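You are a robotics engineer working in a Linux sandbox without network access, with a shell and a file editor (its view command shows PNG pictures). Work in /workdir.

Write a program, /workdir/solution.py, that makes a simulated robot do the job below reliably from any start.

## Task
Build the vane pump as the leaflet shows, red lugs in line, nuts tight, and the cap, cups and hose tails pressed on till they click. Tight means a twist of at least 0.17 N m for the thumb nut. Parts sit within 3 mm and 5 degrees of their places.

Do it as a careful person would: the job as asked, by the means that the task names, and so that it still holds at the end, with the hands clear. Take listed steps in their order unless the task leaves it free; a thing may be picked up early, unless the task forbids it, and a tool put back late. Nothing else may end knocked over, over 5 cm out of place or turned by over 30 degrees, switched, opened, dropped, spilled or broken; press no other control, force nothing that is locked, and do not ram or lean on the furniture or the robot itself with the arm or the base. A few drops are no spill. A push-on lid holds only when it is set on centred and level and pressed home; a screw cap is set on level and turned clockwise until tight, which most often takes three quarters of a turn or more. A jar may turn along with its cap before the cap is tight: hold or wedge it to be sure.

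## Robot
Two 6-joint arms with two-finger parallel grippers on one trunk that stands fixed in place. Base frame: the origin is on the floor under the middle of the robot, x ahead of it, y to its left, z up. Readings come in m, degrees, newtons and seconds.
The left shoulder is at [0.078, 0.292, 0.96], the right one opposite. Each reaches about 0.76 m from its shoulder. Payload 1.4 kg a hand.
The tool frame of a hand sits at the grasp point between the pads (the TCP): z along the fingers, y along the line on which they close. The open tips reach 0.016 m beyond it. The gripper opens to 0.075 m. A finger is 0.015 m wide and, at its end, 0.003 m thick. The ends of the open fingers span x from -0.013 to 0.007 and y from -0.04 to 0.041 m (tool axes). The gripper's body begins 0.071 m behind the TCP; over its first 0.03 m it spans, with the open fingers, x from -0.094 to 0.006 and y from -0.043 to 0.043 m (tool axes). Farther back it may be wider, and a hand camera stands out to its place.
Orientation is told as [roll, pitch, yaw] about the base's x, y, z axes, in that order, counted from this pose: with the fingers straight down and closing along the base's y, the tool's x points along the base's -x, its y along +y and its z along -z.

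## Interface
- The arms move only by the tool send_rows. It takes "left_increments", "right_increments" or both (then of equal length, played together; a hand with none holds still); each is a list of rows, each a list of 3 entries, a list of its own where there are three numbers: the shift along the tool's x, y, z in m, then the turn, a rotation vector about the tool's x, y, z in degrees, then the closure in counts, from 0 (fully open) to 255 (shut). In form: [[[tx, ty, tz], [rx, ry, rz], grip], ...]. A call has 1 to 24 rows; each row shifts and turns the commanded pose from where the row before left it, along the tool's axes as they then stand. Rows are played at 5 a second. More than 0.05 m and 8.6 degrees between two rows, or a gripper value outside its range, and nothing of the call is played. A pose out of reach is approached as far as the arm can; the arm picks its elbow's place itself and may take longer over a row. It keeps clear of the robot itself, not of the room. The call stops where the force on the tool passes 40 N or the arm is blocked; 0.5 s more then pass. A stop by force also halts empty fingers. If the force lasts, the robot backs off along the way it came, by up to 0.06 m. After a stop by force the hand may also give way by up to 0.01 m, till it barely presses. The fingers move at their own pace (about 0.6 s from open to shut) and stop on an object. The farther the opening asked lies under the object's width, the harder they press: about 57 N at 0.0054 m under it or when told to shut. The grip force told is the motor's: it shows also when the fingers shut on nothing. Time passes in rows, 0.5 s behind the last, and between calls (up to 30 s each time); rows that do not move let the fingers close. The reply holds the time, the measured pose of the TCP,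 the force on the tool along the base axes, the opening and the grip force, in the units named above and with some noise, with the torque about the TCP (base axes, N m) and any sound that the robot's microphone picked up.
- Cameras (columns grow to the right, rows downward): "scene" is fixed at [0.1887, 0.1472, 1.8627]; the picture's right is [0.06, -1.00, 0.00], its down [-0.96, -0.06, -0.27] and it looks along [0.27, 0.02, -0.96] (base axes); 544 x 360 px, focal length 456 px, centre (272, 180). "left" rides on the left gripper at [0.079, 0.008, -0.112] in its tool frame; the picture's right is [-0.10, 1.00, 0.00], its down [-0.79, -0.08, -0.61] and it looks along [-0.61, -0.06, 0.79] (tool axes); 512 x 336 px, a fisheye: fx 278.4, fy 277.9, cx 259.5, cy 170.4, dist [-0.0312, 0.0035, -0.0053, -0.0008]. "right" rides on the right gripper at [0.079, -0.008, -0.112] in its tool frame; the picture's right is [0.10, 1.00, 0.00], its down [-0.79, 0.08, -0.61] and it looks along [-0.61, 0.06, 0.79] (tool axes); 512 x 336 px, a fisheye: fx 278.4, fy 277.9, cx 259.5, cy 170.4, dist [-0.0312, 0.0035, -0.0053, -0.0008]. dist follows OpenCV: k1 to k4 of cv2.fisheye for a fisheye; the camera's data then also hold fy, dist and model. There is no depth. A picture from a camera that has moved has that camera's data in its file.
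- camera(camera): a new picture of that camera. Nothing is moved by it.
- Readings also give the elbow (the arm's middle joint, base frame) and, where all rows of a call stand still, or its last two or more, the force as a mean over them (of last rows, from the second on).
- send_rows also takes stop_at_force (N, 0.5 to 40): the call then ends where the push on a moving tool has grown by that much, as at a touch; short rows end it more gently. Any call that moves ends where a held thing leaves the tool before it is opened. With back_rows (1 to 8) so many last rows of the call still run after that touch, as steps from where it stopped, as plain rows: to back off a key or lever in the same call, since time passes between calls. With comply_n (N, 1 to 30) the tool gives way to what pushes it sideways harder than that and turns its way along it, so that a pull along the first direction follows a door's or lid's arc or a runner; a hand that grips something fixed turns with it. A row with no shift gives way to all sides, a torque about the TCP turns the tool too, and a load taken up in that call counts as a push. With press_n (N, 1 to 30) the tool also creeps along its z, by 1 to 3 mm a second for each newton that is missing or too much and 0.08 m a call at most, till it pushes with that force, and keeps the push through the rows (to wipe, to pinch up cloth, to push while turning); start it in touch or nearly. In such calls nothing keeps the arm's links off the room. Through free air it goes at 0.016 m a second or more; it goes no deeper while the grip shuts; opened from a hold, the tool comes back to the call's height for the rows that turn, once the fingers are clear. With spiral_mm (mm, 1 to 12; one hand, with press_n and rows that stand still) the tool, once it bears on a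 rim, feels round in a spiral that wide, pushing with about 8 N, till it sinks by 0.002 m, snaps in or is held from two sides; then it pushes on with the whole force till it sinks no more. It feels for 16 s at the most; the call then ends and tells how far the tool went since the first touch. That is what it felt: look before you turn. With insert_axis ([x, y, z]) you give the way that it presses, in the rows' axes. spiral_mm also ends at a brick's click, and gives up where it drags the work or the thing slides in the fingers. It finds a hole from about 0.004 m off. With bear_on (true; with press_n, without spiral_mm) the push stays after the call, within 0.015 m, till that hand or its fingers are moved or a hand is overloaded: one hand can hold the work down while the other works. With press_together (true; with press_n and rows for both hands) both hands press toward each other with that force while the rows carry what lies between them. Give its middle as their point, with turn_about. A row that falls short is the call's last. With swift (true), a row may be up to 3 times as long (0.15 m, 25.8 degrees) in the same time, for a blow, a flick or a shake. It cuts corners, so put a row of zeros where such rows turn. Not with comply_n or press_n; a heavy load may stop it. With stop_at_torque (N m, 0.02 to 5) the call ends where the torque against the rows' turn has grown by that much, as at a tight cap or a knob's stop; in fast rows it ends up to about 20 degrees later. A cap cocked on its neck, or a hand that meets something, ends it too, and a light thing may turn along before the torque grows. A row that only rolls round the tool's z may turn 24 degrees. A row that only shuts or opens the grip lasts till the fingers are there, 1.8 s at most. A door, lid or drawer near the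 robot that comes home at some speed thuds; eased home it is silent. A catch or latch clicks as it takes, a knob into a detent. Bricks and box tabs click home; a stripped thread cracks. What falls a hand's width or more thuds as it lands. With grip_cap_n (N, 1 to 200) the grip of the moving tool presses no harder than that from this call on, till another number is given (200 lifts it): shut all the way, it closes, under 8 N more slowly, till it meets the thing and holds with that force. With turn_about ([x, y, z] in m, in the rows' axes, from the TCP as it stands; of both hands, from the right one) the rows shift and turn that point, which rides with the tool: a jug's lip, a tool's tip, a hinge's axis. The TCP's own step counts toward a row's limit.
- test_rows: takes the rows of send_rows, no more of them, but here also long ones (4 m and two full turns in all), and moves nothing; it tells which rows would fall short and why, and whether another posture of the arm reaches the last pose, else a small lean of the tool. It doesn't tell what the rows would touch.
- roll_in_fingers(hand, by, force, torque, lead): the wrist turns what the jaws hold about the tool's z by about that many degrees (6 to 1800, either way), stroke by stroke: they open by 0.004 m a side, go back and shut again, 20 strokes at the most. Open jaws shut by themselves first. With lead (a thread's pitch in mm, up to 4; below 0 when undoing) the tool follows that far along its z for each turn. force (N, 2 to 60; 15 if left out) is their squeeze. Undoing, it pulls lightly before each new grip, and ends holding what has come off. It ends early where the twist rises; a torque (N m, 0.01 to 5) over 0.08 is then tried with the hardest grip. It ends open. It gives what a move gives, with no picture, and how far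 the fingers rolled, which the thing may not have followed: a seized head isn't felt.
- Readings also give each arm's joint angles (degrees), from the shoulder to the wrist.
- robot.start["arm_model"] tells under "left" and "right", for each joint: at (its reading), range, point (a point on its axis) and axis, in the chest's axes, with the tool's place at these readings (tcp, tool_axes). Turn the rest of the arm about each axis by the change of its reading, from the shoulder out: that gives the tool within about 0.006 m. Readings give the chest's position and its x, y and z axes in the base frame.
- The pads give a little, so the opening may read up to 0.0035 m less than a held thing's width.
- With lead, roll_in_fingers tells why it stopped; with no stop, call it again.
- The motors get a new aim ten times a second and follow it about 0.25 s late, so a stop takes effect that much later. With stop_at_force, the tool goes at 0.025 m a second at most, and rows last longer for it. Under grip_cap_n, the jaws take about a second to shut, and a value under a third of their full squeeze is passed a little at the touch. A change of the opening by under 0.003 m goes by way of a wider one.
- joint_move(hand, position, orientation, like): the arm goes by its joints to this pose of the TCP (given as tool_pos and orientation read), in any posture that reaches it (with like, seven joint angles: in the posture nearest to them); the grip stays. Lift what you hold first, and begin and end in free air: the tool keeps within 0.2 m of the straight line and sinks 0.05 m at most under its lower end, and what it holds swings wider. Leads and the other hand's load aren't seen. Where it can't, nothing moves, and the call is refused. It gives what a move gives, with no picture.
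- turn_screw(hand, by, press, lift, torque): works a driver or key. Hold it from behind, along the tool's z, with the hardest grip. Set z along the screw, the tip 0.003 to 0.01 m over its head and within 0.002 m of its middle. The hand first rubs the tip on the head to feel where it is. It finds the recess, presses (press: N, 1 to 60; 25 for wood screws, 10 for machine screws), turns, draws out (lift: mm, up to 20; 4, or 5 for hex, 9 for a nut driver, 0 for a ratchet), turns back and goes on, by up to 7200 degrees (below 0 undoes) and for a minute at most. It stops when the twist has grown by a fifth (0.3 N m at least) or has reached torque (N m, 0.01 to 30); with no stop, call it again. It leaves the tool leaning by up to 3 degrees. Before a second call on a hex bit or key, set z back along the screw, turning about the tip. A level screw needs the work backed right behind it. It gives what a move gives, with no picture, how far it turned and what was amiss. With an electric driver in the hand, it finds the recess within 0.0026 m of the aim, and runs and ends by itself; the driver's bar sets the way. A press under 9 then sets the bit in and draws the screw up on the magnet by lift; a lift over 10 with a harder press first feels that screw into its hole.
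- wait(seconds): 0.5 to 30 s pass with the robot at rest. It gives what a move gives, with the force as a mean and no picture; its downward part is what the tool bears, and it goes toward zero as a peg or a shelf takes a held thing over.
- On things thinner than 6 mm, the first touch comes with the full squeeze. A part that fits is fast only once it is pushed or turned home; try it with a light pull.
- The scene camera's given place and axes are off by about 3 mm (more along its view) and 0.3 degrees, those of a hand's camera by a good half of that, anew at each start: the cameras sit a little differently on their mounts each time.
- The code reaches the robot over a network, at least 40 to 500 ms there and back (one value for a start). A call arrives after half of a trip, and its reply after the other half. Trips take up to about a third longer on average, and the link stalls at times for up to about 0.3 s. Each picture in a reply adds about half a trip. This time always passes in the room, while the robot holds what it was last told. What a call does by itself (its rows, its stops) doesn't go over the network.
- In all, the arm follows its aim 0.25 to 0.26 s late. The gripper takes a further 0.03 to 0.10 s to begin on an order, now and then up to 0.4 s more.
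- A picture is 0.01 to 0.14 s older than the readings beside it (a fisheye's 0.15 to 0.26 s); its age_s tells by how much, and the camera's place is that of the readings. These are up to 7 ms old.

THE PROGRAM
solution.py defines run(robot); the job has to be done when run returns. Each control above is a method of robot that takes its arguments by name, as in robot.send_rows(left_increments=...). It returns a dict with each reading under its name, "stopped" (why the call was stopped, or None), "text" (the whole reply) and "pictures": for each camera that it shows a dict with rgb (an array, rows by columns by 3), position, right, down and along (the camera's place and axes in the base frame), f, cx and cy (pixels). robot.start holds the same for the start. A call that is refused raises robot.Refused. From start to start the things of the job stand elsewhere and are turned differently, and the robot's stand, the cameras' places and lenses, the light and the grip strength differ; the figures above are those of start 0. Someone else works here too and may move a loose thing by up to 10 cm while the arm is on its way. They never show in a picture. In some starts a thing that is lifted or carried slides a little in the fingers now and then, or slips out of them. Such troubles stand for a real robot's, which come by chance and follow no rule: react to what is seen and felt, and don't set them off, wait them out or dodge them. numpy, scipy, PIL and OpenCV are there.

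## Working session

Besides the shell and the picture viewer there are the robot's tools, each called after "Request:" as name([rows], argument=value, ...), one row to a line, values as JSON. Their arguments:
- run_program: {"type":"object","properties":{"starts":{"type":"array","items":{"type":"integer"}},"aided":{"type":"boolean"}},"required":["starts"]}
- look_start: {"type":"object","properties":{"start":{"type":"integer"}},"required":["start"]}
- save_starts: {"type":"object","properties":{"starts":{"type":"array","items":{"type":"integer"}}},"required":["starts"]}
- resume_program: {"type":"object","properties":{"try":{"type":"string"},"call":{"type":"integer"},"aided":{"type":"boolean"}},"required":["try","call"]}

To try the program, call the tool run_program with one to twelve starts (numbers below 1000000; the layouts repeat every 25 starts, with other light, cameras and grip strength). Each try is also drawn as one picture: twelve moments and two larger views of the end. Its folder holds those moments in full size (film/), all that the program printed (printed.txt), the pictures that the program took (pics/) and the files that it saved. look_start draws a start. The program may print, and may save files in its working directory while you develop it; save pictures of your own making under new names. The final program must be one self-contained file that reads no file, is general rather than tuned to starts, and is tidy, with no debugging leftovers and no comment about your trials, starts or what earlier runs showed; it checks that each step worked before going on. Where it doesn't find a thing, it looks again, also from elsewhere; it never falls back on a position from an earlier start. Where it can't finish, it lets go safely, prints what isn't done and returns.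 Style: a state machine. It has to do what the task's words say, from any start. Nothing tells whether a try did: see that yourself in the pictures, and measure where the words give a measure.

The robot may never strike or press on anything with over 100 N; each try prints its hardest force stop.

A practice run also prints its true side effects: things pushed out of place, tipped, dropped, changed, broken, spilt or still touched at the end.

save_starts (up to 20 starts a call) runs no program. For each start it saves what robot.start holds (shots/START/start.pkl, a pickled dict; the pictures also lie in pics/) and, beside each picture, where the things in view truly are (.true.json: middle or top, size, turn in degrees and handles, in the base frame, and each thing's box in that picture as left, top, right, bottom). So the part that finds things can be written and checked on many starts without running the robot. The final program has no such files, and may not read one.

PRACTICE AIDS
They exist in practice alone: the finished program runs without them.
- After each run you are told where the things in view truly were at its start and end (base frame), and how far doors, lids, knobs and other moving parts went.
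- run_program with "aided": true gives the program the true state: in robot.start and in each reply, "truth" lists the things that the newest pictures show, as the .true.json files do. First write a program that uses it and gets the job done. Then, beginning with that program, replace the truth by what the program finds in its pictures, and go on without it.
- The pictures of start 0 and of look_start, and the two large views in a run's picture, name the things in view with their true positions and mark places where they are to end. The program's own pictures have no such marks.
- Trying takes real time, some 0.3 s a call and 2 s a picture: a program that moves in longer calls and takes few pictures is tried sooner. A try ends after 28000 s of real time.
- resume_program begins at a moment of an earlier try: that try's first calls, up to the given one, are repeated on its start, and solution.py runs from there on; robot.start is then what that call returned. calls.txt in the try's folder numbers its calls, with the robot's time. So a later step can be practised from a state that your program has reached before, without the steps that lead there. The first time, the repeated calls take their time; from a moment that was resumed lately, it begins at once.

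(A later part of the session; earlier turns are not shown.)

```bash
cd /workdir; cat src/00_head.py src/10_geo.py
```

```text
"""Builds the vane pump of the leaflet with two arms, guided by the hand cameras."""
import contextlib
import copy
import functools
import heapq
import itertools
import math

import cv2
import numpy as np
from scipy.spatial.transform import Rotation

MM = 0.001
TABLE = 0.74
UP = np.array([0.0, 0.0, 1.0])


# ---------------------------------------------------------------- poses

def turn(axis, degrees):
    """Rotation matrix about a named axis."""
    c, s = math.cos(math.radians(degrees)), math.sin(math.radians(degrees))
    i, j = {"x": (1, 2), "y": (2, 0), "z": (0, 1)}[axis]
    R = np.eye(3)
    R[i, i], R[i, j], R[j, i], R[j, j] = c, -s, s, c
    return R


def from_rotvec(radians):
    return cv2.Rodrigues(np.asarray(radians, float))[0]


def to_rotvec(R):
    sine = np.array([R[2, 1] - R[1, 2], R[0, 2] - R[2, 0], R[1, 0] - R[0, 1]]) / 2
    size, cosine = math.hypot(*sine), (R[0, 0] + R[1, 1] + R[2, 2] - 1) / 2
    if cosine < -0.9:
        return Rotation.from_matrix(R).as_rotvec()
    return sine * math.atan2(size, cosine) / max(size, 1e-15)


def pose(position=(0, 0, 0), R=None):
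    T = np.eye(4)
    T[:3, 3] = position
    if R is not None:
        T[:3, :3] = R
    return T


def inverse(T):
    return pose(-T[:3, :3].T @ T[:3, 3], T[:3, :3].T)


def carry(T, points):
    return np.asarray(points, float) @ T[:3, :3].T + T[:3, 3]


def shifted(T, step):
    return pose(T[:3, 3] + step, T[:3, :3])


def turned_about(T, R, point):
    return pose(point + R @ (T[:3, 3] - point), R @ T[:3, :3])


def unit(v):
    return v / np.maximum(np.linalg.norm(v, axis=-1, keepdims=True), 1e-12)


def wrap(degrees, period=360.0):
    return (degrees + period / 2) % period - period / 2


def heading(v):
    return math.degrees(math.atan2(v[1], v[0]))


def flat(degrees):
    """Level unit vector with this heading."""
    return turn("z", degrees)[:, 0]


def angle_between(a, b):
    return math.degrees(math.acos(np.clip(unit(a) @ unit(b), -1, 1)))


def swing(a, b):
    """Smallest rotation that takes direction a to direction b."""
    return from_rotvec(unit(np.cross(a, b)) * math.radians(angle_between(a, b)))


# ---------------------------------------------------------------- shapes

class Shape:
    """Upright cylinders and prisms, given in mm, with sample points along their edges."""

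    def __init__(self, spacing=2.0):
        self.spacing = spacing
        self.rounds, self.prisms, self.edges = [], [], []

    def circle(self, x, y, r, z, weight=1.0, dark=0):
        """dark: 1 where the inside is the darker side, -1 where the outside is."""
        count = max(10, int(2 * math.pi * round(r) / self.spacing))
        a = np.arange(count) * 2 * math.pi / count
        out = np.stack([np.cos(a), np.sin(a), 0 * a], 1)
        self.edges.append(((out * r + [x, y, z]) * MM, np.cross(UP, out), -out * dark, np.full(count, weight)))
        return self

    def line(self, a, b, weight=1.0, dark=(0, 0, 0)):
        a, b = np.array(a, float), np.array(b, float)
        count = max(2, int(np.linalg.norm(b - a) / self.spacing + 0.01))
        t = (np.arange(count)[:, None] + 0.5) / count
        self.edges.append(((a + t * (b - a)) * MM, np.tile(unit(b - a), (count, 1)),
                           np.tile(np.array(dark, float), (count, 1)), np.full(count, weight)))
        return self

    def outline(self, corners, z, weight=1.0, dark=0):
        """corners run anticlockwise."""
        for a, b in zip(corners, corners[1:] + corners[:1]):
            inward = unit(np.array([a[1] - b[1], b[0] - a[0], 0.0]))
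            self.line((*a, z), (*b, z), weight, inward * dark)
        return self

    def cylinder(self, x, y, r, z0, z1, top=1.0, side=1.0, foot=1.0, bore=None):
        """top, side and foot weigh its edges; bore is (x, y, r) of a hole that one can see through."""
        self.rounds.append((x * MM, y * MM, r * MM, z0 * MM, z1 * MM, side, bore and [v * MM for v in bore]))
        for z, weight in ((z1, top), (z0, foot)):
            if weight:
                self.circle(x, y, r, z, weight)
        return self

    def prism(self, corners, z0, z1, top=1.0, side=1.0, foot=1.0):
        self.prisms.append((np.array(corners, float) * MM, z0 * MM, z1 * MM))
        for z, weight in ((z1, top), (z0, foot)):
            if weight:
                self.outline(corners, z, weight)
        for corner in corners if side else ():
            self.line((*corner, z0), (*corner, z1), side)
        return self

    def samples(self, eye):
        """Edge points, their directions, darker sides and weights, with the outlines seen from eye."""
        edges = list(self.edges)
        for x, y, r, z0, z1, weight, _ in self.rounds:
            if not weight:
                continue
            distance = math.hypot(eye[0] - x, eye[1] - y)
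            count = max(1, int((z1 - z0) / (self.spacing * MM) + 0.01))
            z = z0 + (np.arange(count) + 0.5) / count * (z1 - z0)
            for sign in (-1, 1):
                a = math.atan2(eye[1] - y, eye[0] - x) + sign * math.acos(min(1.0, r / max(distance, 1e-9)))
                points = np.stack([0 * z + x + r * math.cos(a), 0 * z + y + r * math.sin(a), z], 1)
                edges.append((points, np.tile(UP, (count, 1)), np.zeros((count, 3)), np.full(count, weight)))
        return [np.concatenate(column) for column in zip(*edges)]

    def pieces(self):
        """Corner points of convex pieces that make up the solids."""
        rim = np.array([flat(a)[:2] for a in range(0, 361, 15)])
        plans = list(self.prisms)
        for x, y, r, z0, z1, _, bore in self.rounds:
            outer = rim * r + [x, y]
            if bore:
                inner = rim * bore[2] + bore[:2]
                plans += [(np.r_[outer[k:k + 2], inner[k:k + 2]], z0, z1) for k in range(len(rim) - 1)]
            else:
                plans.append((outer, z0, z1))
        for corners, z0, z1 in plans:
            yield np.c_[np.tile(corners, (2, 1)), np.repeat([z0, z1], len(corners))]

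    def spans(self, start, step, grow):
        """For each solid, the range of t in which start + t * step is inside it."""
        step = np.where(np.abs(step) < 1e-9, 1e-9, step)

        def between(z0, z1):
            a, b = (z0 - grow - start[:, 2]) / step[:, 2], (z1 + grow - start[:, 2]) / step[:, 2]
            return np.minimum(a, b), np.maximum(a, b)

        def within(x, y, r):
            ox, oy = start[:, 0] - x, start[:, 1] - y
            a = step[:, 0] ** 2 + step[:, 1] ** 2
            b = (ox * step[:, 0] + oy * step[:, 1]) / a
            square = b * b - (ox * ox + oy * oy - r * r) / a
            root = np.where(square > 0, np.sqrt(np.abs(square)), -1e6)
            return -b - root, -b + root

        for x, y, r, z0, z1, _, bore in self.rounds:
            (a, b), (c, d) = between(z0, z1), within(x, y, r + grow)
            enter, leave = np.maximum(a, c), np.minimum(b, d)
            if bore:
                c, d = within(bore[0], bore[1], bore[2] - grow)
                yield enter, np.minimum(leave, c)
                yield np.maximum(enter, d), leave
            else:
                yield enter, leave
        for corners, z0, z1 in self.prisms:
            enter, leave = between(z0, z1)
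            for a, b in zip(corners, np.roll(corners, -1, 0)):
                out = unit(np.array([b[1] - a[1], a[0] - b[0]]))
                rate = step[:, :2] @ out
                t = (grow - (start[:, :2] - a) @ out) / np.where(np.abs(rate) < 1e-12, 1e-12, rate)
                enter = np.where(rate < 0, np.maximum(enter, t), enter)
                leave = np.where(rate < 0, leave, np.minimum(leave, t))
            yield enter, leave

    def hides(self, points, eye, grow=-0.1 * MM, skip=0.0):
        """Which points lie behind this shape as seen from eye, leaving out the first skip metres."""
        step = eye - points
        first = skip / np.linalg.norm(step, axis=1)
        hidden = np.zeros(len(points), bool)
        for enter, leave in self.spans(points, step, grow):
            hidden |= np.maximum(enter, first) < np.minimum(leave, 1)
        return hidden


def rectangle(x0, x1, y0, y1):
    return [(x0, y0), (x1, y0), (x1, y1), (x0, y1)]


# ---------------------------------------------------------------- pictures

class Picture:
    """A camera's picture; eye is the camera's pose (right, down, along) as best known."""

    def __init__(self, data):
        self.rgb = np.ascontiguousarray(data["rgb"])
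        self.size = self.rgb.shape[:2]
        self.focal = np.array([data["f"], data.get("fy", data["f"])])
        self.centre = np.array([data["cx"], data["cy"]]) - 0.5
        self.dist = np.asarray(data["dist"], float) if data.get("model") == "fisheye" else None
        axes = np.stack([data["right"], data["down"], data["along"]], 1)
        self.eye = pose(data["position"], Rotation.from_matrix(axes).as_matrix())
        lit = cv2.morphologyEx((self.rgb.max(2) > 2).astype(np.uint8), cv2.MORPH_CLOSE, np.ones((9, 9)))
        self.free = cv2.erode(lit, np.ones((7, 7)), borderValue=0) > 0
        self.wood = np.zeros(3, np.float32)

    @property
    @functools.lru_cache(maxsize=4)
    def tones(self):
        smooth = cv2.GaussianBlur(self.rgb.astype(np.float32), (0, 0), 0.6)
        return smooth @ np.float32([[0.3, 1, -1], [0.5, 0, 2], [0.2, -1, -1]])

    def hues_of(self, rgb):
        """How much bluer, greener and brighter than the bench's wood these colours are, as logarithms."""
        return np.log(np.asarray(rgb, np.float32) + 8) @ np.float32([[-1, -0.5, 0], [0, 1, 1], [1, -0.5, 0]]) - self.wood

    def bent(self, angle):
        return angle * (1 + sum(k * angle ** (2 * i + 2) for i, k in enumerate(self.dist)))

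    def pixels(self, local):
        """Pixels of points given in the camera's axes."""
        if self.dist is None:
            return self.centre + self.focal * local[..., :2] / np.maximum(local[..., 2:], 1e-6)
        r = np.maximum(np.hypot(local[..., 0], local[..., 1]), 1e-12)
        angle = np.arctan2(r, local[..., 2])
        radius = self.bent(np.minimum(angle, 1.3)) + np.maximum(angle - 1.3, 0)
        return self.centre + self.focal * local[..., :2] * (radius / r)[..., None]

    def project(self, points):
        return self.pixels(carry(inverse(self.eye), points))

    def rays(self, pixels):
        """Directions of sight through these pixels, in the base frame."""
        xy = (np.asarray(pixels, float) - self.centre) / self.focal
        r = np.maximum(np.linalg.norm(xy, axis=-1, keepdims=True), 1e-9)
        angle = np.arctan(r) if self.dist is None else r.copy()
        for _ in range(0 if self.dist is None else 8):
            angle += r - self.bent(angle)
        return np.concatenate([xy / r * np.sin(angle), np.cos(angle)], -1) @ self.eye[:3, :3].T

    def on_level(self, pixels, z):
        rays = self.rays(pixels)
        return self.eye[:3, 3] + rays * (z - self.eye[2, 3]) / np.minimum(rays[..., 2:], -1e-3)

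    def shows(self, pixels):
        x, y = np.round(pixels[..., 0]).astype(int), np.round(pixels[..., 1]).astype(int)
        inside = (x >= 0) & (y >= 0) & (x < self.size[1]) & (y < self.size[0])
        return inside & self.free[np.clip(y, 0, self.size[0] - 1), np.clip(x, 0, self.size[1] - 1)]

    def hide(self, points, margin):
        """Leaves the convex outline of these points out of all measuring."""
        hull = cv2.convexHull(np.clip(np.round(self.project(points)), -2000, 2000).astype(np.int32))
        mask = cv2.fillConvexPoly(np.zeros(self.size, np.uint8), hull, 1)
        cv2.polylines(mask, [hull], True, 1, 2 * margin + 1)
        self.free = self.free & (mask == 0)

    @functools.lru_cache(maxsize=2)
    def edges(self):
        """How clearly an edge runs through each pixel, for eight directions of its normal."""
        gx, gy = (cv2.Sobel(self.tones, -1, *d) / 8 / (self.tones[..., :1] + 30) for d in ((1, 0), (0, 1)))
        xx, xy, yy = (gx * gx).sum(2), (gx * gy).sum(2), (gy * gy).sum(2)
        return [np.clip(((xx - yy) * math.cos(a) + 2 * xy * math.sin(a)) / (xx + yy + 0.04 ** 2), 0, 1) ** 3
                for a in np.arange(8) * math.pi / 4]


def read(image, pixels):
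    """Values of an image between its pixels; pixels is an array of rows of (x, y)."""
    return cv2.remap(image, np.ascontiguousarray(pixels, np.float32), None, cv2.INTER_CUBIC,
                     borderMode=cv2.BORDER_REPLICATE)


# ---------------------------------------------------------------- fitting shapes to edges

def edge_offsets(picture, pixels, normals, dark, reach):
    """Colour steps across each edge point: their offsets in pixels and their strengths."""
    s = np.arange(-reach - 1, reach + 1.01, 0.5)
    along = normals[:, ::-1] * [-1, 1]
    line = pixels[:, None] + s[:, None] * normals[:, None]
    tones = sum(read(picture.tones, line + k * along[:, None]) for k in (-1, 0, 1)) / 3
    slope = tones[:, 2:] - tones[:, :-2]
    strength = np.where(slope[..., 0] * dark[:, None] > 0, 0, np.linalg.norm(slope, axis=2))
    a, b, c = strength[:, :-2], strength[:, 1:-1], strength[:, 2:]
    peak = (b >= a) & (b > c)
    offsets = s[2:-2] + np.where(peak, 0.25 * (a - c) / np.minimum(a - 2 * b + c, -1e-9), 0)
    return offsets, np.where(peak, b / (tones[:, 2:-2, 0] + 30), 0)


def visible_edges(picture, shape, T, blockers=()):
    """The shape's edge points that nothing hides, in its own frame."""
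    eye = carry(inverse(T), picture.eye[:3, 3])
    points, runs, dark, weights = shape.samples(eye)
    keep = ~shape.hides(points, eye) & ~shape.hides(points, eye, 0.8 * MM, 8 * MM)
    for other, place in blockers:
        into = inverse(place)
        keep &= ~other.hides(carry(into @ T, points), carry(into, picture.eye[:3, 3]), 1.2 * MM)
    return points[keep], runs[keep], dark[keep], weights[keep]


def edge_pixels(picture, T, points, runs, dark):
    pixels = picture.project(carry(T, points))
    normals = unit(picture.project(carry(T, points + runs * 1e-4)) - pixels)[:, ::-1] * [1, -1]
    return pixels, normals, np.sign(((picture.project(carry(T, points + dark * 1e-4)) - pixels) * normals).sum(1))


def best_shifts(picture, shape, T, reach, blockers=(), count=1, blur=1.0):
    """Turns of the shape about the camera that lay its edges best on the picture's: (score, pose)."""
    points, runs, dark, weights = visible_edges(picture, shape, T, blockers)
    pixels, normals, _ = edge_pixels(picture, T, points, runs, dark)
    bins = np.round(np.arctan2(normals[:, 1], normals[:, 0]) * 8 / math.pi).astype(int) % 8
    maps = [np.pad(np.where(picture.free, m, 0.15), 2 * reach, constant_values=0.15) for m in picture.edges()]
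    score = np.zeros((2 * reach + 1,) * 2, np.float32)
    for (x, y), k, weight in zip(np.round(pixels).astype(int) + reach, bins, weights):
        if 0 <= x < picture.size[1] + 2 * reach and 0 <= y < picture.size[0] + 2 * reach:
            score += weight * maps[k][y:y + 2 * reach + 1, x:x + 2 * reach + 1]
    score = cv2.GaussianBlur(score, (0, 0), blur) / max(weights.sum(), 1)
    peaks = np.argwhere(score >= cv2.dilate(score, np.ones((5, 5))))
    peaks = peaks[np.argsort(-score[tuple(peaks.T)])][:count]
    middle = pixels.mean(0) if len(pixels) else picture.centre
    return [(float(score[y, x]), turned_about(T, swing(picture.rays(middle), picture.rays(
        middle + [x - reach, y - reach])), picture.eye[:3, 3])) for y, x in peaks]


def spread(turns, slides, axes=np.eye(3)):
    """Covariance of a pose from its deviations in degrees about and mm along these axes."""
    root = np.kron(np.eye(2), axes) * np.r_[turns, slides]
    return root @ root.T + 1e-8 * np.eye(6)


def twisted(T, twist, pivot):
    return shifted(turned_about(T, from_rotvec(np.radians(twist[:3])), pivot), twist[3:] * MM)


def twist_between(A, B, pivot):
    """The turn (degrees) about the pivot and the shift (mm) that take pose A to pose B."""
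    D = B @ inverse(A)
    return np.r_[np.degrees(to_rotvec(D[:3, :3])), (carry(D, pivot) - pivot) / MM]


class Fit:
    """A shape's pose, fitted to a picture's edges, given an expected pose and its spread about a pivot."""

    def __init__(self, picture, shape, expected, covariance, pivot=None, start=None, blockers=(), reach=4):
        self.pivot = expected[:3, 3] if pivot is None else pivot
        self.pose = expected if start is None else start
        self.support = self.seen = self.surprise = 0.0
        prior = self.prior = self.information = np.linalg.inv(covariance)
        widths = [w for w in (8, 6, 4, 3) if w <= reach] + [2, 2, 1.5, 1.5]
        for step, width in enumerate(widths):
            if step % 3 == 0:
                points, runs, dark, weights = visible_edges(picture, shape, self.pose, blockers)
            if len(points) < 4:
                return
            pixels, normals, darker = edge_pixels(picture, self.pose, points, runs, dark)
            offsets, strength = edge_offsets(picture, pixels, normals, darker, math.ceil(width))
            pick = (np.sqrt(np.minimum(strength, 0.2)) * np.exp(-(offsets / width) ** 2)).argmax(1)[:, None]
            offsets, strength = (np.take_along_axis(v, pick, 1)[:, 0] for v in (offsets, strength))
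            shown = weights * picture.shows(pixels)
            clear = np.clip((strength - 0.015) / 0.06, 0, 1)
            rates = np.stack([((picture.project(carry(twisted(self.pose, d, self.pivot), points)) - pixels)
                               * normals).sum(1) for d in np.eye(6) * 0.01], 1) / 0.01
            away = twist_between(expected, self.pose, self.pivot)
            change = np.zeros(6)
            for _ in range(3):
                left = offsets - rates @ change
                trust = shown * clear / (1 + (left / (0.3 * width)) ** 2) / 0.8
                self.information = prior + rates.T @ (rates * trust[:, None])
                change = np.linalg.solve(self.information, rates.T @ (trust * offsets) - prior @ away)
            self.pose = twisted(self.pose, change, self.pivot)
            self.seen = float(shown.sum())
            self.support = float((shown * clear * np.exp(-(left / 0.9) ** 2)).sum() / max(self.seen, 1))
            self.surprise = math.sqrt((away + change) @ prior @ (away + change))

    @property
    def doubt(self):
        """Covariance of the fitted pose about the pivot, allowing for errors that neighbouring edge points share."""
        return np.linalg.inv(self.prior + (self.information - self.prior) / 4)
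```

```bash
cd /workdir; cat src/20_arm.py
```

```text
# ---------------------------------------------------------------- the arm's geometry

SIGN = {"left": 1, "right": -1}
UPPER_ARM, FOREARM, WRIST, ELBOW_BEND = 0.264, 0.2523, 0.0738, 13.75
WRIST_TO_TCP = np.array([0.044, 0.0, 0.1665])
FINGERS_DOWN = np.diag([-1.0, 1.0, -1.0])
LOWEST = np.array([-140.0, -80.0, 26.0, -86.0, 5.0, -115.0])
HIGHEST = np.array([140.0, 112.0, 168.0, 86.0, 175.0, 115.0])
COMMANDABLE = np.array([[-146.0, -86.0, 23.0, -87.5, 3.0, -117.5], [170.0, 116.0, 173.0, 87.5, 177.0, 117.5]])
STIFFNESS = np.array([80.0, 80.0, 80.0, 10.0, 10.0, 10.0])
CRUISE = TABLE + 0.18


def arm_axis(side):
    return np.array([0.06, 0.3 * SIGN[side], 0.96])


def tool_pose(side, q):
    """The TCP's pose for six joint angles."""
    s = SIGN[side]
    slopes = np.radians([q[1], q[1] + q[2] - ELBOW_BEND, q[1] + q[2] + q[3]])
    links = np.array([UPPER_ARM, FOREARM, WRIST])
    swivel = turn("z", -s * q[0])
    R = swivel @ turn("y", sum(q[1:4]) - 180) @ turn("x", s * (q[4] - 90)) @ turn("z", s * q[5]) @ FINGERS_DOWN
    wrist = swivel @ [0.02 + links @ np.sin(slopes), 0, links @ np.cos(slopes)]
    return pose(arm_axis(side) + wrist + R @ WRIST_TO_TCP, R)


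def joint_angles(side, T):
    """Joint angles for one or many poses; out of reach, the elbow's angle lies just below its range."""
    s = SIGN[side]
    wrist = T[..., :3, 3] - T[..., :3, :3] @ WRIST_TO_TCP - arm_axis(side)
    swivel = np.arctan2(wrist[..., 1], wrist[..., 0])
    R, c, n = T[..., :3, :3] @ FINGERS_DOWN, np.cos(swivel)[..., None], np.sin(swivel)[..., None]
    out, across = c * R[..., 0, :] + n * R[..., 1, :], c * R[..., 1, :] - n * R[..., 0, :]
    slope = np.arctan2(out[..., 2], R[..., 2, 2]) + math.pi
    r = np.hypot(wrist[..., 0], wrist[..., 1]) - 0.02 - WRIST * np.sin(slope)
    z = wrist[..., 2] - WRIST * np.cos(slope)
    elbow = np.arccos(np.clip((r * r + z * z - UPPER_ARM ** 2 - FOREARM ** 2) / (2 * UPPER_ARM * FOREARM), -1, 1))
    elbow = np.maximum(elbow, math.radians(LOWEST[2] - ELBOW_BEND - 3))
    shoulder = np.arctan2(r, z) - np.arctan2(FOREARM * np.sin(elbow), UPPER_ARM + FOREARM * np.cos(elbow))
    q = np.stack([-s * swivel, shoulder, elbow, slope - shoulder - elbow,
                  -s * np.arcsin(np.clip(across[..., 2], -1, 1)), s * np.arctan2(across[..., 0], across[..., 1])], -1)
    return np.degrees(q) + [0, 0, ELBOW_BEND, -ELBOW_BEND, 90, 0]


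# What makes the tool lie off its reading: the joints' offsets (0-5) and sag (6-8) in degrees, the shift (9-11, mm)
# and tilt (12-13) of the arm's foot, and the errors in mm of the hand's length (14) and of the links (15-18).
USUAL_FLAWS = np.array([0, -0.2, -0.3, 0, 0, 0, 0.6, 0.8, 1.0, 3, 0, -1.5, 0, -0.55, -3, -1.3, -1.3, 0.5, 0])
FLAW_SIZES = np.array([0.7, 0.5, 0.6, 3, 2, 2, 0.2, 0.3, 0.3, 3, 3, 3, 0.3, 0.35, 3, 2.5, 2.5, 2.5, 2.5])
WORKING_POSTURE = np.array([8.0, 9.0, 100.0, 71.0, 90.0, 8.0])


def foot_shift(side, flaws):
    """The readings are zeroed so that the joints' offsets hardly move the tool in a working posture."""
    offsets = flaws[:6] - USUAL_FLAWS[:6]
    return flaws[9:12] * MM + (tool_pose(side, WORKING_POSTURE) - tool_pose(side, WORKING_POSTURE + offsets))[:3, 3]


def flawed_pose(side, q, flaws):
    slopes = np.radians([q[1], q[1] + q[2] - ELBOW_BEND, q[1] + q[2] + q[3]])
    loads = np.cumsum((np.sin(slopes) * [0.8, 0.5, 0.27])[::-1])[::-1]
    T = tool_pose(side, q + flaws[:6] + np.r_[0, flaws[6:9] * loads, 0, 0])
    links = turn("z", -SIGN[side] * q[0]) @ [flaws[15:18] @ np.sin(slopes), flaws[18], flaws[15:18] @ np.cos(slopes)]
    T = shifted(T, foot_shift(side, flaws) + (links + T[:3, 2] * flaws[14]) * MM)
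    return turned_about(T, turn("x", flaws[12]) @ turn("y", flaws[13]), arm_axis(side))


def strain_for(side, q, push):
    """How far the soft joints must be aimed beyond q for the tool to exert this torque and force."""
    T = tool_pose(side, q)
    rates = np.array([twist_between(T, tool_pose(side, q + step), T[:3, 3]) for step in 0.01 * np.eye(6)]) / 0.01
    return np.degrees(rates @ (push * np.repeat([1, math.degrees(MM)], 3)) / STIFFNESS)


def downward(newtons):
    return np.multiply.outer(newtons, [0, 0, 0, 0, 0, -1.0])


def joint_room(q):
    """Degrees left to the nearest joint limit."""
    return np.minimum(q - LOWEST, HIGHEST - q).min(-1)


def hand_axes(yaw, lean):
    """Tool axes with level closing line, the fingers leaning toward the heading yaw."""
    return turn("z", yaw) @ turn("y", -lean) @ FINGERS_DOWN


def grip_for(width):
    return 255 * (1 - width / 75)


def nominal_mount(side):
    angles = [-37.77, 0, 90 + 5.6 * SIGN[side]]
    return pose([0.0788, 0.00782 * SIGN[side], -0.1132], Rotation.from_euler("xyz", angles, degrees=True).as_matrix())


# The finger's corners as the hand camera sees them, in mm: x, distance from the inner face, z.
FINGER_TIP, FINGER_KINK, FINGER_SHOULDER = (7.53, 1.7, 11.27), (7.9, 6.2, -15.4), (8.08, 21.41, -52.13)
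FINGER_BACK = (-6.43, 0, 16.38), (-45.76, 0, -42.97)


def finger_points(corners, sign, width):
    return (np.array(corners, float) + [0, width / 2, 0]) * [1, sign, 1]


def finger_outline(width):
    """Edges of both fingers that stand out against the bench."""
    shape = Shape(2.5)
    for sign in (1, -1):
        tip, kink, shoulder, a, b = finger_points([FINGER_TIP, FINGER_KINK, FINGER_SHOULDER, *FINGER_BACK], sign, width)
        for start, end, inward in ((tip, kink, -sign), (kink, shoulder, -sign), (a, b, sign)):
            shape.line(start + 0.1 * (end - start), start + 0.9 * (end - start), dark=(0, inward, 0))
        shape.line(tip - [0, 0.8 * sign, 0], tip - [0, 0.2 * sign, 0], 2.0, (0, 0, -1))
    return shape


def gripper_outlines(side, width):
    """Convex pieces of the gripper that cover part of its camera's picture, in mm."""
    for sign in (1, -1):
        yield finger_points([FINGER_TIP, FINGER_KINK, (8, 0, 11), (8, 0, -15), FINGER_BACK[0], (-27, 0, -15)], sign, width)
        yield finger_points([FINGER_KINK, FINGER_SHOULDER, (8, 0, -15), (-27, 0, -15), (6, 24, -64), (6, 0, -66),
                             (-62, 0, -66), (-30, 24, -70)], sign, width)
    for y in range(-42, 42, 14):
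        yield np.array([(x, y + step, z) for x in (6, -90) for step in (0, 14) for z in (-74.5, -110)])
    for y in (-20, -1, 18):
        yield np.array([(x, (width / 2 - y - step) * SIGN[side], z)
                        for x in (6, -8) for step in (0, 19) for z in (-64, -76)])


# ---------------------------------------------------------------- one arm

class Arm:
    """Moves one arm by its true poses and takes its pictures."""

    LAG = np.array([0.17, 0.6, 0.38, 0.22, 0.24, 0.2])
    SLIGHT = np.array([0.06, 0.15, 0.15, 0.2, 0.2, 0.3])

    def __init__(self, robot, side):
        self.robot, self.side = robot, side
        self.errors = USUAL_FLAWS
        self.mount = self.first_mount = nominal_mount(side)
        self.grip, self.wood = 0, np.zeros(3, np.float32)
        self.sag = self.strain = np.array([0, 0, -0.2, 0, 0, 0])
        self.weight, self.load_point = 0.0, np.zeros(3)
        self.note(robot.start)
        self.aim = self.reading

    def note(self, reply):
        self.reply, self.stopped = reply, reply["stopped"]
        R = Rotation.from_euler("xyz", reply[self.side + "_orientation"], degrees=True).as_matrix()
        self.reading = pose(reply[self.side + "_tool_pos"], R @ FINGERS_DOWN)
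        self.force = np.array(reply.get(self.side + "_mean force", reply[self.side + "_wrist_force"]))
        self.torque = np.array(reply[self.side + "_wrist_torque"])
        self.width = reply[self.side + "_gripper_width"] / MM
        self.squeeze = reply[self.side + "_grasp_force"]

    def true_pose(self, reading, errors=None):
        q = joint_angles(self.side, reading)
        return flawed_pose(self.side, q, self.errors if errors is None else errors)

    @property
    def pose(self):
        return self.true_pose(self.reading)

    @property
    def joints(self):
        return joint_angles(self.side, self.reading)

    def rough_joints(self, T):
        """About what the joints must read for the tool to lie truly at one or many poses."""
        moved = np.array(T)
        moved[..., :3, 3] -= foot_shift(self.side, self.errors) + T[..., :3, 2] * self.errors[14] * MM
        return joint_angles(self.side, moved) - self.errors[:6] - [0, 0.3, 0.6, 0, 0, 0]

    def joints_for(self, T):
        wanted = q = self.rough_joints(T)
        for _ in range(2):
            q = q + wanted - self.rough_joints(flawed_pose(self.side, q, self.errors))
        return q

    def picture(self, data=None):
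        picture = Picture(data or self.robot.camera(camera=self.side)["pictures"][self.side])
        picture.reading = picture.eye @ inverse(nominal_mount(self.side))
        picture.arm = self
        self.place(picture)
        for piece in gripper_outlines(self.side, self.width):
            picture.hide(carry(picture.tool, piece * MM), 3)
        return picture

    def place(self, picture):
        picture.tool = self.true_pose(picture.reading)
        picture.eye, picture.wood = picture.tool @ self.mount, self.wood

    def find_mount(self, data):
        """Fits the camera's place on the hand to the open fingers in its picture."""
        picture, shape = Picture(data), finger_outline(self.width)
        picture.eye = self.mount
        loose = spread([0.15] * 3, [0.9, 0.9, 2.2], self.mount[:3, :3])
        start = best_shifts(picture, shape, np.eye(4), 8)[0][1]
        fit = Fit(picture, shape, np.eye(4), loose, self.mount[:3, 3], start, reach=8)
        fit = Fit(picture, shape, np.eye(4), loose, self.mount[:3, 3], fit.pose, reach=4)
        if fit.support > 0.6:
            self.mount = self.first_mount = inverse(fit.pose) @ self.mount
        return fit

    def play(self, aims, grip=None, **options):
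        """Sends the commanded pose through these poses; ends early at a stop."""
        self.grip = self.grip if grip is None else int(np.clip(round(grip), 0, 255))
        steps, last = [], self.aim
        for aim in aims:
            twist = twist_between(last, aim, last[:3, 3])
            count = max(1, math.ceil(max(np.linalg.norm(twist[:3]) / 8.4, np.linalg.norm(twist[3:]) / 49)))
            steps += [twisted(last, twist * (k + 1) / count, last[:3, 3]) for k in range(count)]
            last = aim
        for first in range(0, len(steps), 24):
            chain = [self.aim] + steps[first:first + 24]
            moves = [inverse(a) @ b for a, b in zip(chain, chain[1:])]
            rows = [[m[:3, 3].round(7).tolist(), np.degrees(to_rotvec(m[:3, :3])).round(5).tolist(), self.grip]
                    for m in moves]
            self.note(self.robot.send_rows(**{self.side + "_increments": rows}, **options))
            self.aim = chain[-1]
            if self.stopped or "out of reach" in self.reply["text"]:
                self.let_aim_follow()
                return False
        return True

    def let_aim_follow(self):
        """After a call that ended early, makes the commanded pose a known one again."""
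        self.aim, self.strain = self.reading, np.zeros(6)
        if not self.stopped:
            with contextlib.suppress(self.robot.Refused):
                self.note(self.robot.joint_move(hand=self.side, position=self.reply[self.side + "_tool_pos"],
                                                orientation=self.reply[self.side + "_orientation"]))

    def aim_for(self, q, push, lead=0.0):
        """The pose to command for the joints to read q while the tool bears its load and exerts this push."""
        T = tool_pose(self.side, q)
        push = push + np.r_[np.cross(T[:3, :3] @ self.load_point, UP), UP] * self.weight
        self.strain = self.sag + (strain_for(self.side, q, push) if push.any() else 0)
        return tool_pose(self.side, np.clip(q + lead + self.strain, *COMMANDABLE))

    def reach(self, path, rest=3, grip=None, pushes=None, **options):
        """Follows joint angles as they shall read, leading each joint by its friction.

        In touch with something, pushes gives the torque and force that the tool shall exert, in all rows or each."""
        held, aims, free = self.joints, [], pushes is None
        lead = np.clip(joint_angles(self.side, self.aim) - self.strain - held, -self.LAG, self.LAG)
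        for q, push in zip(path, np.broadcast_to(np.zeros(6) if free else pushes, (len(path), 6))):
            moving = np.abs(q - held) > self.SLIGHT
            lead, held = np.where(moving, np.sign(q - held) * self.LAG, lead), np.where(moving, q, held)
            aims.append(self.aim_for(q, push, lead))
        done = self.play(aims + aims[-1:] * rest, grip, **options)
        if done and free and rest:
            self.sag = np.clip(self.sag + (path[-1] - self.joints) * [0, 0.3, 0.3, 0.3, 0.2, 0], -2, 2)
        return done

    def line(self, T, pace=20.0):
        """Joint angles along the straight way to T, pace mm a row at the most."""
        start = self.pose
        twist = twist_between(start, T, start[:3, 3])
        count = max(1, math.ceil(max(np.linalg.norm(twist[:3]) * 3, np.linalg.norm(twist[3:])) / pace))
        return [self.joints_for(twisted(start, twist * (k + 1) / count, start[:3, 3])) for k in range(count)]

    def move(self, T, pace=20.0, **options):
        return self.reach(self.line(T, pace), **options)

    def ease(self):
        """Takes all strain off the joints, so that the tool stays where it is."""
        return self.play([self.aim_for(self.joints, np.zeros(6))])

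    def open_to(self, width, **options):
        return self.play([self.aim], grip_for(width), **options)

    def raised(self, q, height):
        """The posture with the TCP at least this high, as nearly over its place as the joints allow."""
        T = tool_pose(self.side, q)
        if T[2, 3] >= height:
            return q
        return np.clip(joint_angles(self.side, shifted(T, UP * (height - T[2, 3]))), LOWEST, HIGHEST)

    def climb(self, q, height):
        z = tool_pose(self.side, q)[2, 3]
        return [self.raised(q, h) for h in np.linspace(z, height, math.ceil(max(height - z, 0) / 0.02) + 1)]

    def travel(self, T, relief=None, load=np.zeros((0, 3)), **options):
        """Goes up, across and down to T, high enough for the hand and the points of its load to clear the relief."""
        start, end = self.joints, self.joints_for(T)
        count = math.ceil(max(np.abs(end - start).max() / 6, math.dist(self.pose[:3, 3], T[:3, 3]) / 0.035, 1))
        across, heights = np.linspace(start, end, count + 1), np.full(count + 1, CRUISE)
        if relief:
            poses = np.array([flawed_pose(self.side, q, self.errors) for q in np.linspace(start, end, 4 * count + 1)])
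            depths = relief.depths(poses, np.r_[hand_points(self.side, round(self.width)), load])[-1]
            needed = np.pad(poses[:, 2, 3] + (depths + 15) * MM + self.reading[2, 3] - self.pose[2, 3], 4, "edge")
            needed = np.array([needed[4 * k:4 * k + 9].max() for k in range(count + 1)])
            heights = np.minimum(np.maximum.accumulate(needed), np.maximum.accumulate(needed[::-1])[::-1])
        path = [self.raised(q, height) for q, height in zip(across[1:-1], heights[1:])]
        return self.reach(self.climb(start, heights[0])[1:] + path + self.climb(end, heights[-1])[::-1], **options)
```

```bash
cd /workdir; cat src/30_parts.py
```

```text
# ---------------------------------------------------------------- the pump and its parts, in mm

DECK, HOUSING, BOLT_CIRCLE, SHAFT_X, WING = 17.4, 51.2, 41.5, -3.5, 88.0
PORT_X, POST_X, POST_SEAT, POST_TOP, STUD_TOP, SHAFT_TOP = -37.5, 14.5, 29.5, 52.0, 98.4, 105.4
STUDS = [flat(a)[:2] * BOLT_CIRCLE for a in (0, 120, 240)]
DOWELS = [flat(a)[:2] * BOLT_CIRCLE for a in (60, -60)]


def base_shape():
    shape = Shape(2.5).prism(rectangle(-65.4, 58.2, -114.8, 114.8), 0, DECK, 0, 0, 0)
    for z in (0, DECK):
        for a, b in (((-65.4, -104), (-65.4, 104)), ((58.2, -104), (58.2, 104)),
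                     ((-56, 114.8), (48, 114.8)), ((-56, -114.8), (48, -114.8))):
            shape.line((*a, z), (*b, z))
    shape.cylinder(0, 0, 52, DECK, HOUSING, side=0).prism(rectangle(-55.5, -51.5, -5.8, 5.8), DECK, 50.2)
    for y in (WING, -WING):
        shape.circle(PORT_X, y, 5.1, DECK, dark=1).outline(rectangle(-62.5, -50, y - 13.1, y + 13.1), DECK)
        shape.cylinder(POST_X, y, 19.9, DECK, 23.4, side=0).cylinder(POST_X, y, 13.6, 23.4, POST_SEAT, side=0)
        shape.cylinder(POST_X, y, 3.75, POST_SEAT, POST_TOP, foot=0)
    for hole in DOWELS:
        shape.circle(*hole, 3.9, HOUSING, dark=1)
    for stud in STUDS:
        shape.cylinder(*stud, 2.85, HOUSING, STUD_TOP, foot=0)
    shape.prism(rectangle(SHAFT_X - 5.3, SHAFT_X + 5.3, -5.3, 5.3), HOUSING, 78.2)
    return shape.cylinder(SHAFT_X, 0, 4.9, 78.2, SHAFT_TOP, foot=0)


def lathe(steps, bore=0.0):
    shape = Shape(1.5)
    for r, z0, z1 in steps:
        shape.cylinder(0, 0, r, z0, z1)
    if bore:
        shape.circle(0, 0, bore, steps[-1][2] - 0.01, dark=1).circle(0, 0, bore, 0.01, dark=1)
    return shape


def rotor_shape():
    shape = Shape(2).cylinder(0, 0, 28.5, 0, 30).outline(rectangle(-5.6, 5.6, -5.6, 5.6), 30, dark=1)
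    for R in (turn("z", a) for a in range(0, 360, 90)):
        shape.line(R @ [11.1, -2.8, 30], R @ [11.1, 2.8, 30], 1, R[:, 0])
        for sign in (1, -1):
            shape.line(R @ [11.1, 2.8 * sign, 30], R @ [28, 2.8 * sign, 30], 1, -sign * R[:, 1])
    return shape


def ring_shape():
    shape = Shape(2.5).cylinder(0, 0, 50, 0, 30, bore=(0, 0, 33)).circle(0, 0, 33, 30).circle(0, 0, 33, 0, 0.5)
    for holes, r in ((STUDS, 3.4), (DOWELS, 4.4)):
        for hole in holes:
            shape.circle(*hole, r, 30, dark=1)
    return shape.prism(rectangle(-55.7, -49.5, -5.8, 5.8), 0, 29.3)


def plate_shape():
    shape = Shape(2.5).cylinder(0, 0, 50, 0, 8).cylinder(SHAFT_X, 0, 18.6, 8, 19.7).circle(SHAFT_X, 0, 15.7, 19.7)
    for hole in STUDS:
        shape.circle(*hole, 3.2, 8, dark=1)
    return shape.prism(rectangle(-55.7, -49.5, -5.8, 5.8), 0, 7.3)


def holder_shape():
    return Shape(2.5).prism(rectangle(-18, 18, -67.7, 67.7), 0, 17)


def rack_shape():
    shape = Shape(2.5).prism(rectangle(-41.8, 41.8, -98, 98), 0, 17)
    for y, r in ((78, 4.4), (34, 4.4), (-18, 5.1), (-70, 5.1)):
        shape.circle(22, y, r, 17, 2.0, dark=1)
    for y in (70, 14, -42):
        shape.cylinder(-22, y, 2.4, 17, 27, 0, 0, 0)
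    return shape


PAD = np.array([-1.0, 0.0, 7.0]) * MM


class Kind:
    """A sort of part. A grip is a point between the pads, the fingers' heading and the width there."""

    def __init__(self, name, shape, grips, period=0, flips=False, tumbles=True, weight=0.3):
        self.name, self.shape, self.period, self.flips, self.weight = name, shape, period, flips, weight
        self.squeeze = 35.0 if weight < 1 else 55.0
        self.points = np.concatenate(list(shape.pieces()))
        self.height, self.radius = self.points[:, 2].max(), np.hypot(*self.points[:, :2].T).max()
        over = pose(UP * self.height, turn("y", 180))
        turns = [pose(R=turn("z", a)) for a in range(0, 360, period or 15)]
        self.symmetries = np.array(turns + [over @ T for T in turns if flips])
        self.rests = [np.eye(4)] + [over] * (tumbles and not flips)
        if tumbles:
            self.rests.append(pose([0, self.height / 2, self.points[:, 1].max()], turn("x", 90)))
        leans = range(-170, 181, 10) if tumbles else range(-30, 61, 10)
        self.grasps = np.array([pose(np.array(point) * MM, hand_axes(yaw, lean)) @ pose(-PAD)
                                for point, yaw, _ in grips for lean in leans])
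        self.widths = np.repeat([width for _, _, width in grips], len(leans))


def round_kind(name, steps, bore, station, width, **options):
    return Kind(name, lathe(steps, bore), [((0, 0, station), 0, width)], **options)


DOWEL = round_kind("dowel pin", [(3.9, 0, 28)], 0, 23, 7.8, flips=True)
NUT = round_kind("thumb nut", [(5.9, 0, 12.2), (11, 12.2, 24)], 3.1, 19, 22)
FILTER = round_kind("felt filter", [(11, 0, 26)], 4.4, 20, 22, flips=True)
CAP = round_kind("bearing cap", [(22.5, 0, 22), (11, 22, 35)], 0, 32, 22)
CUP = round_kind("filter cup", [(17.5, 0, 41)], 0, 30, 35)
BLUE_TAIL, RED_TAIL = (round_kind(colour + " hose tail", [(4.8, 0, 12), (10, 12, 26), (4.4, 26, 43)], 0, 22, 20)
                       for colour in ("blue", "red"))
BEARING = Kind("ball bearing", lathe([(15, 0, 8.6)], 5.1).circle(0, 0, 12.3, 8.6).circle(0, 0, 7.75, 8.6),
               [((0, 0, 9), 0, 30)], tumbles=False)
VANE = Kind("carbon vane", Shape(1.5).prism(rectangle(-8.4, 8.4, -2.4, 2.4), 0, 29),
            [((x, 0, 25), 0, 4.8) for x in (0, -4, 4)] + [((0, 0, 25), 90, 16.8)], 180, flips=True)
ROTOR = Kind("slotted rotor", rotor_shape(), [((0, 0, 23), yaw, 57) for yaw in range(0, 90, 15)], 90, tumbles=False,
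             weight=4.7)
RING = Kind("cylinder ring", ring_shape(), [((*flat(a)[:2] * BOLT_CIRCLE, 22), a + side, 17)
                                            for a in range(0, 360, 15) if abs(a - 180) > 15 for side in (90, -90)],
            360, tumbles=False, weight=3.5)
PLATE = Kind("end plate", plate_shape(), [((SHAFT_X, 0, 17), yaw, 37.2) for yaw in range(0, 360, 15)], 360,
             tumbles=False, weight=1.8)
```

```bash
cd /workdir; cat src/40_cal.py src/45_find.py src/50_plan.py
```

```text
# ---------------------------------------------------------------- learning where the hands truly are

class Calibration:
    """Finds the pump's place and both arms' misreadings from the hand cameras' views of the pump."""

    SIZES = np.r_[FLAW_SIZES, 0.1, 0.1, 0.1, 0.3, 0.3, 0.4]
    EACH = len(SIZES)

    def __init__(self, arms, pump):
        self.arms, self.views = arms, []
        self.prior = np.r_[np.tile(np.r_[USUAL_FLAWS, np.zeros(6)], 2), pump[:2, 3] / MM, heading(pump[:, 0])]
        self.firmness = np.diag(np.r_[self.SIZES, self.SIZES, 50, 50, 10] ** -2.0)
        self.values, self.covariance = self.prior.copy(), np.linalg.inv(self.firmness)

    def pump_of(self, values):
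        return pose([values[-3] * MM, values[-2] * MM, TABLE], turn("z", values[-1]))

    @property
    def pump(self):
        return self.pump_of(self.values)

    def share_of(self, arm, values):
        """An arm's flaws and its camera's place."""
        own = values[self.EACH * self.arms.index(arm):][:self.EACH]
        return own[:-6], twisted(arm.first_mount, own[-6:], arm.first_mount[:3, 3])

    def seen_pump(self, arm, q, values):
        """The pump's pose in the camera's axes."""
        flaws, mount = self.share_of(arm, values)
        return inverse(flawed_pose(arm.side, q, flaws) @ mount) @ self.pump_of(values)

    def linearised(self, arm, reading):
        q, first = joint_angles(arm.side, reading), self.EACH * self.arms.index(arm)
        here, rates = self.seen_pump(arm, q, self.values), np.zeros((6, len(self.values)))
        for i in [*range(first, first + self.EACH), -3, -2, -1]:
            moved = self.seen_pump(arm, q, self.values + 0.01 * np.eye(len(self.values))[i])
            rates[:, i] = twist_between(here, moved, np.zeros(3)) / 0.01
        return here, rates

    def doubt(self, picture):
        """Covariance of the pump's pose about the camera, as this picture will show it."""
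        rates, axes = self.linearised(picture.arm, picture.reading)[1], np.kron(np.eye(2), picture.eye[:3, :3])
        return axes @ rates @ self.covariance @ rates.T @ axes.T + spread([0.25] * 3, [1.0] * 3)

    def add(self, picture, fit):
        axes = np.kron(np.eye(2), picture.eye[:3, :3])
        noise = axes.T @ np.linalg.inv(fit.information) @ axes * 4 + spread([0.07] * 3, [0.3] * 3)
        self.views.append({"arm": picture.arm, "reading": picture.reading, "weight": np.linalg.inv(noise),
                           "seen": inverse(picture.eye) @ fit.pose, "at": self.values + 99})
        for _ in range(3):
            self.solve()
        for arm in self.arms:
            arm.errors, arm.mount = self.share_of(arm, self.values)

    def learn(self, picture, shape, blockers=()):
        """Fits the pump's shape to a picture and takes that in; None where it is not seen well."""
        picture.arm.place(picture)
        if share_shown(picture, shape, self.pump) < 0.3:
            return None
        fit = locate(picture, shape, self.pump, self.doubt(picture), blockers)
        if fit.support < 0.6:
            return None
        self.add(picture, fit)
        return fit

    def solve(self):
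        firmness, pull = self.firmness.copy(), self.firmness @ (self.prior - self.values)
        for view in self.views:
            if np.abs(view["at"] - self.values).max() > 2:
                here, view["rates"] = self.linearised(view["arm"], view["reading"])
                view["at"], view["miss"] = self.values, twist_between(here, view["seen"], np.zeros(3))
                view.setdefault("fresh", True)
            miss = view["miss"] - view["rates"] @ (self.values - view["at"])
            trust = 1.0 if view["fresh"] else 1 / (1 + miss @ view["weight"] @ miss / 25)
            view["fresh"] = False
            firmness += trust * view["rates"].T @ view["weight"] @ view["rates"]
            pull += trust * view["rates"].T @ view["weight"] @ miss
        self.covariance = np.linalg.inv(firmness)
        self.values = self.values + self.covariance @ pull


def locate(picture, shape, expected, doubt, blockers=()):
    """The best fit of a large shape whose pose about the camera is in doubt by this covariance."""
    eye = picture.eye[:3, 3]
    loose = math.sqrt(np.diag(doubt)[:3].max()) + math.sqrt(np.diag(doubt)[3:].max()) / 4
    starts = [(1.0, expected)]
    if loose > 0.8:
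        turns = (0,) if loose < 1.5 else (-5, -2.5, 0, 2.5, 5)
        starts = [found for a in turns for found in best_shifts(
            picture, shape, turned_about(expected, turn("z", a), expected[:3, 3]), min(50, int(15 * loose)), blockers,
            blur=1.5)]
    starts = sorted(starts, key=lambda found: -found[0])[:3]
    fits = [Fit(picture, shape, expected, doubt * 4, eye, start, blockers, 6) for _, start in starts]
    return Fit(picture, shape, expected, doubt * 16, eye, max(fits, key=lambda fit: fit.support).pose, blockers)


# ---------------------------------------------------------------- finding the pump

CELL = 4 * MM
BENCH = np.stack(np.meshgrid(np.arange(0.14, 0.92, CELL), np.arange(-0.66, 0.80, CELL), [TABLE], indexing="ij"), -1)[:, :, 0]


def on_bench(picture, image, z=TABLE):
    """An image laid on the bench's grid, and where the picture shows that grid."""
    pixels = picture.project(BENCH + UP * (z - TABLE))
    return read(image, pixels), picture.shows(pixels)


def learn_wood(arm, pictures):
    """Takes the bench's colour in this arm's camera as the measure of all other colours."""
    within_reach = np.linalg.norm(BENCH[..., :2] - [0.5, 0], axis=-1) < 0.4
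    own = [picture for picture in pictures if picture.arm is arm]
    colours = np.concatenate([rgb[shown & within_reach] for rgb, shown in (on_bench(p, p.rgb) for p in own)])
    arm.wood = arm.wood + own[0].hues_of(np.median(colours, 0))
    for picture in own:
        arm.place(picture)


def pump_guesses(pictures):
    """Poses at which the pump's blue base may lie, the likeliest first."""
    blue, seen = np.zeros(BENCH.shape[:2], np.float32), np.ones(BENCH.shape[:2], np.float32)
    for picture in pictures:
        colours, shown = on_bench(picture, picture.rgb, TABLE + DECK * MM)
        blue += shown * (np.abs(picture.hues_of(colours) - [0.76, 0, -0.2]) < [0.15, 0.1, 0.6]).all(-1)
        seen += shown
    guesses = []
    for yaw in range(-90, 90, 10):
        local = np.abs(np.moveaxis(np.mgrid[-40:41, -40:41], 0, -1) * CELL / MM @ turn("z", yaw)[:2, :2])
        deck = (local < [62, 115]).all(-1) * 2.0 - (local < [85, 138]).all(-1)
        score = cv2.filter2D(blue / seen, -1, deck)
        guesses.append((score.max(), yaw, BENCH[np.unravel_index(score.argmax(), score.shape)]))
    return [pose(middle, turn("z", yaw + half)) for _, yaw, middle in sorted(guesses, key=lambda g: -g[0])[:3]
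            for half in (0, 180)]


def share_shown(picture, shape, T):
    return picture.shows(picture.project(carry(T, shape.samples(UP)[0]))).mean()


def find_pump(arms, pictures):
    """A calibration from all these pictures, or None where they do not show the pump."""
    shape, tried = base_shape(), []
    for rank, guess in itertools.product(range(3), pump_guesses(pictures)):
        picture = sorted(pictures, key=lambda p: -share_shown(p, shape, guess) ** 2 / math.dist(p.eye[:3, 3], guess[:3, 3]))[rank]
        tried.append((locate(picture, shape, guess, spread([3] * 3, [15] * 3)), picture))
        if tried[-1][0].support > 0.72:
            break
    fit, first = max(tried, key=lambda entry: entry[0].support)
    if fit.support < 0.55:
        return None
    calibration = Calibration(arms, fit.pose)
    calibration.add(first, fit)
    near = [p for p in pictures if p is not first and math.dist(p.eye[:3, 3], fit.pose[:3, 3]) < 0.48]
    near.sort(key=lambda p: math.dist(p.eye[:3, 3], fit.pose[:3, 3]) / max(share_shown(p, shape, fit.pose), 0.01))
    for _ in range(2):
        near = [picture for picture in near if not calibration.learn(picture, shape)]
    return calibration


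# ---------------------------------------------------------------- room for the hand

class Relief:
    """Heights over the bench on a millimetre grid, widened sideways by each of four margins."""

    MARGINS, CORNER, SIZE = (1, 3, 7, 14), np.array([0.0, -0.8, TABLE]), (1050, 1700)

    def __init__(self, solids):
        self.layers = np.zeros((len(self.MARGINS), *self.SIZE), np.uint8)
        pieces = [(carry(T, piece) - self.CORNER) / MM for shape, T in solids for piece in shape.pieces()]
        for piece in sorted(pieces, key=lambda piece: piece[:, 2].max()):
            hull = cv2.convexHull(np.round(piece[:, [1, 0]] * 8).astype(np.int32))
            top = int(np.clip(round(piece[:, 2].max()), 0, 255))
            for layer, margin in zip(self.layers, self.MARGINS):
                cv2.fillConvexPoly(layer, hull, top, shift=3)
                cv2.polylines(layer, [hull], True, top, 2 * margin, shift=3)

    def depths(self, poses, points):
        """For each margin and pose, how many mm the deepest of these points lies under the relief."""
        R, offset = np.float32(poses[:, :3, :3]), np.float32((poses[:, :3, 3:] - self.CORNER[:, None]) / MM)
        x, y, z = np.moveaxis(R @ np.float32(points.T / MM) + offset, 1, 0)
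        cells = (np.clip(x + 0.5, 0, self.SIZE[0] - 1).astype(np.int32) * self.SIZE[1]
                 + np.clip(y + 0.5, 0, self.SIZE[1] - 1).astype(np.int32))
        return np.array([(layer.ravel()[cells] - z).max(1) for layer in self.layers])


def box_points(xs, ys, zs, spacing):
    axes = [np.linspace(a, b, math.ceil((b - a) / spacing) + 1) for a, b in (xs, ys, zs)]
    grid = np.stack(np.meshgrid(*axes), -1).reshape(-1, 3)
    return grid[((grid == grid.min(0)) | (grid == grid.max(0))).any(1)]


@functools.lru_cache(maxsize=None)
def hand_points(side, opening):
    """Points on the outside of the hand, in the tool's frame."""
    finger = [(x, y, 14.05 - 0.367 * x) for x in (-6.4, -2, 3, 7.5) for y in (0, 3)]
    for z in (*range(10, -30, -5), *range(-32, -70, -8)):
        back, thickness = -6.4 + 0.675 * (z - 16.4), np.interp(z, [-62, -50, -12, 12], [26, 23.5, 7.7, 3])
        finger += list(box_points((back, 8), (0, thickness), (z, z), 6 if z > -30 else 9))
    parts = [finger_points(finger, sign, opening) for sign in (1, -1)]
    parts += [box_points((-94, 8), (-46, 46), (-112, -68), 13), box_points((-86, 0), (-42, 42), (-205, -125), 21),
              box_points((63, 95), (-17, 17), (-132, -98), 12) + [0, 8 * SIGN[side], 0],
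              box_points((16, 56), (-15, 15), (-130, -112), 15)]
    return np.concatenate(parts) * MM


def tool_costs(arm, relief, tools, openings, most_lift, lift_cost):
    """How awkward each of these tool poses is, and by how many mm it must be raised to be clear."""
    costs, lifts = np.full(len(tools), np.inf), np.zeros(len(tools))
    level = np.flatnonzero((np.abs(tools[:, 2, 1]) < 0.2) & (tools[:, 2, 2] < -0.4))
    q, above = arm.rough_joints(tools[level]), tools[level]
    above[:, 2, 3] += 0.04
    room = np.minimum(joint_room(q), joint_room(arm.rough_joints(above)))
    lean = np.degrees(np.arctan2(-tools[level, 2, 0], -tools[level, 2, 2]))
    strain = (((lean - 15) / 30) ** 2 + ((q[:, 4] - 90) / 45) ** 2 + (q[:, 5] / 110) ** 2
              + np.maximum(1 - room / 15, 0) ** 2 * 2 + np.maximum(1 - (q[:, 2] - LOWEST[2]) / 35, 0) ** 2 * 2)
    for opening in np.unique(openings[level]):
        chosen = (openings[level] == opening) & (room > 0)
        needs = np.maximum(relief.depths(tools[level[chosen]], hand_points(arm.side, opening)) + 0.5, 0)
        options = np.where(needs <= most_lift, needs * lift_cost + [[5], [2], [0.6], [0]], np.inf)
        costs[level[chosen]] = strain[chosen] + options.min(0)
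        lifts[level[chosen]] = np.take_along_axis(needs, options.argmin(0)[None], 0)[0]
    return costs, lifts


# ---------------------------------------------------------------- choosing grasps

def opening_for(width, gap):
    return np.minimum(np.round(width + 2 * gap), 75)


def ways_to_hold(arm, relief, kind, T, grasps, openings, most_lift=4.0, lift_cost=0.5):
    """For each grasp of a part at pose T, the best of its like poses: costs, poses of the part and lifts."""
    like = T @ kind.symmetries
    tools = (like[:, None] @ grasps).reshape(-1, 4, 4)
    found = tool_costs(arm, relief, tools, np.tile(openings, len(like)), most_lift, lift_cost)
    costs, lifts = (values.reshape(len(like), -1) for values in found)
    best, each = costs.argmin(0), np.arange(len(grasps))
    return costs[best, each], like[best], lifts[best, each]
```

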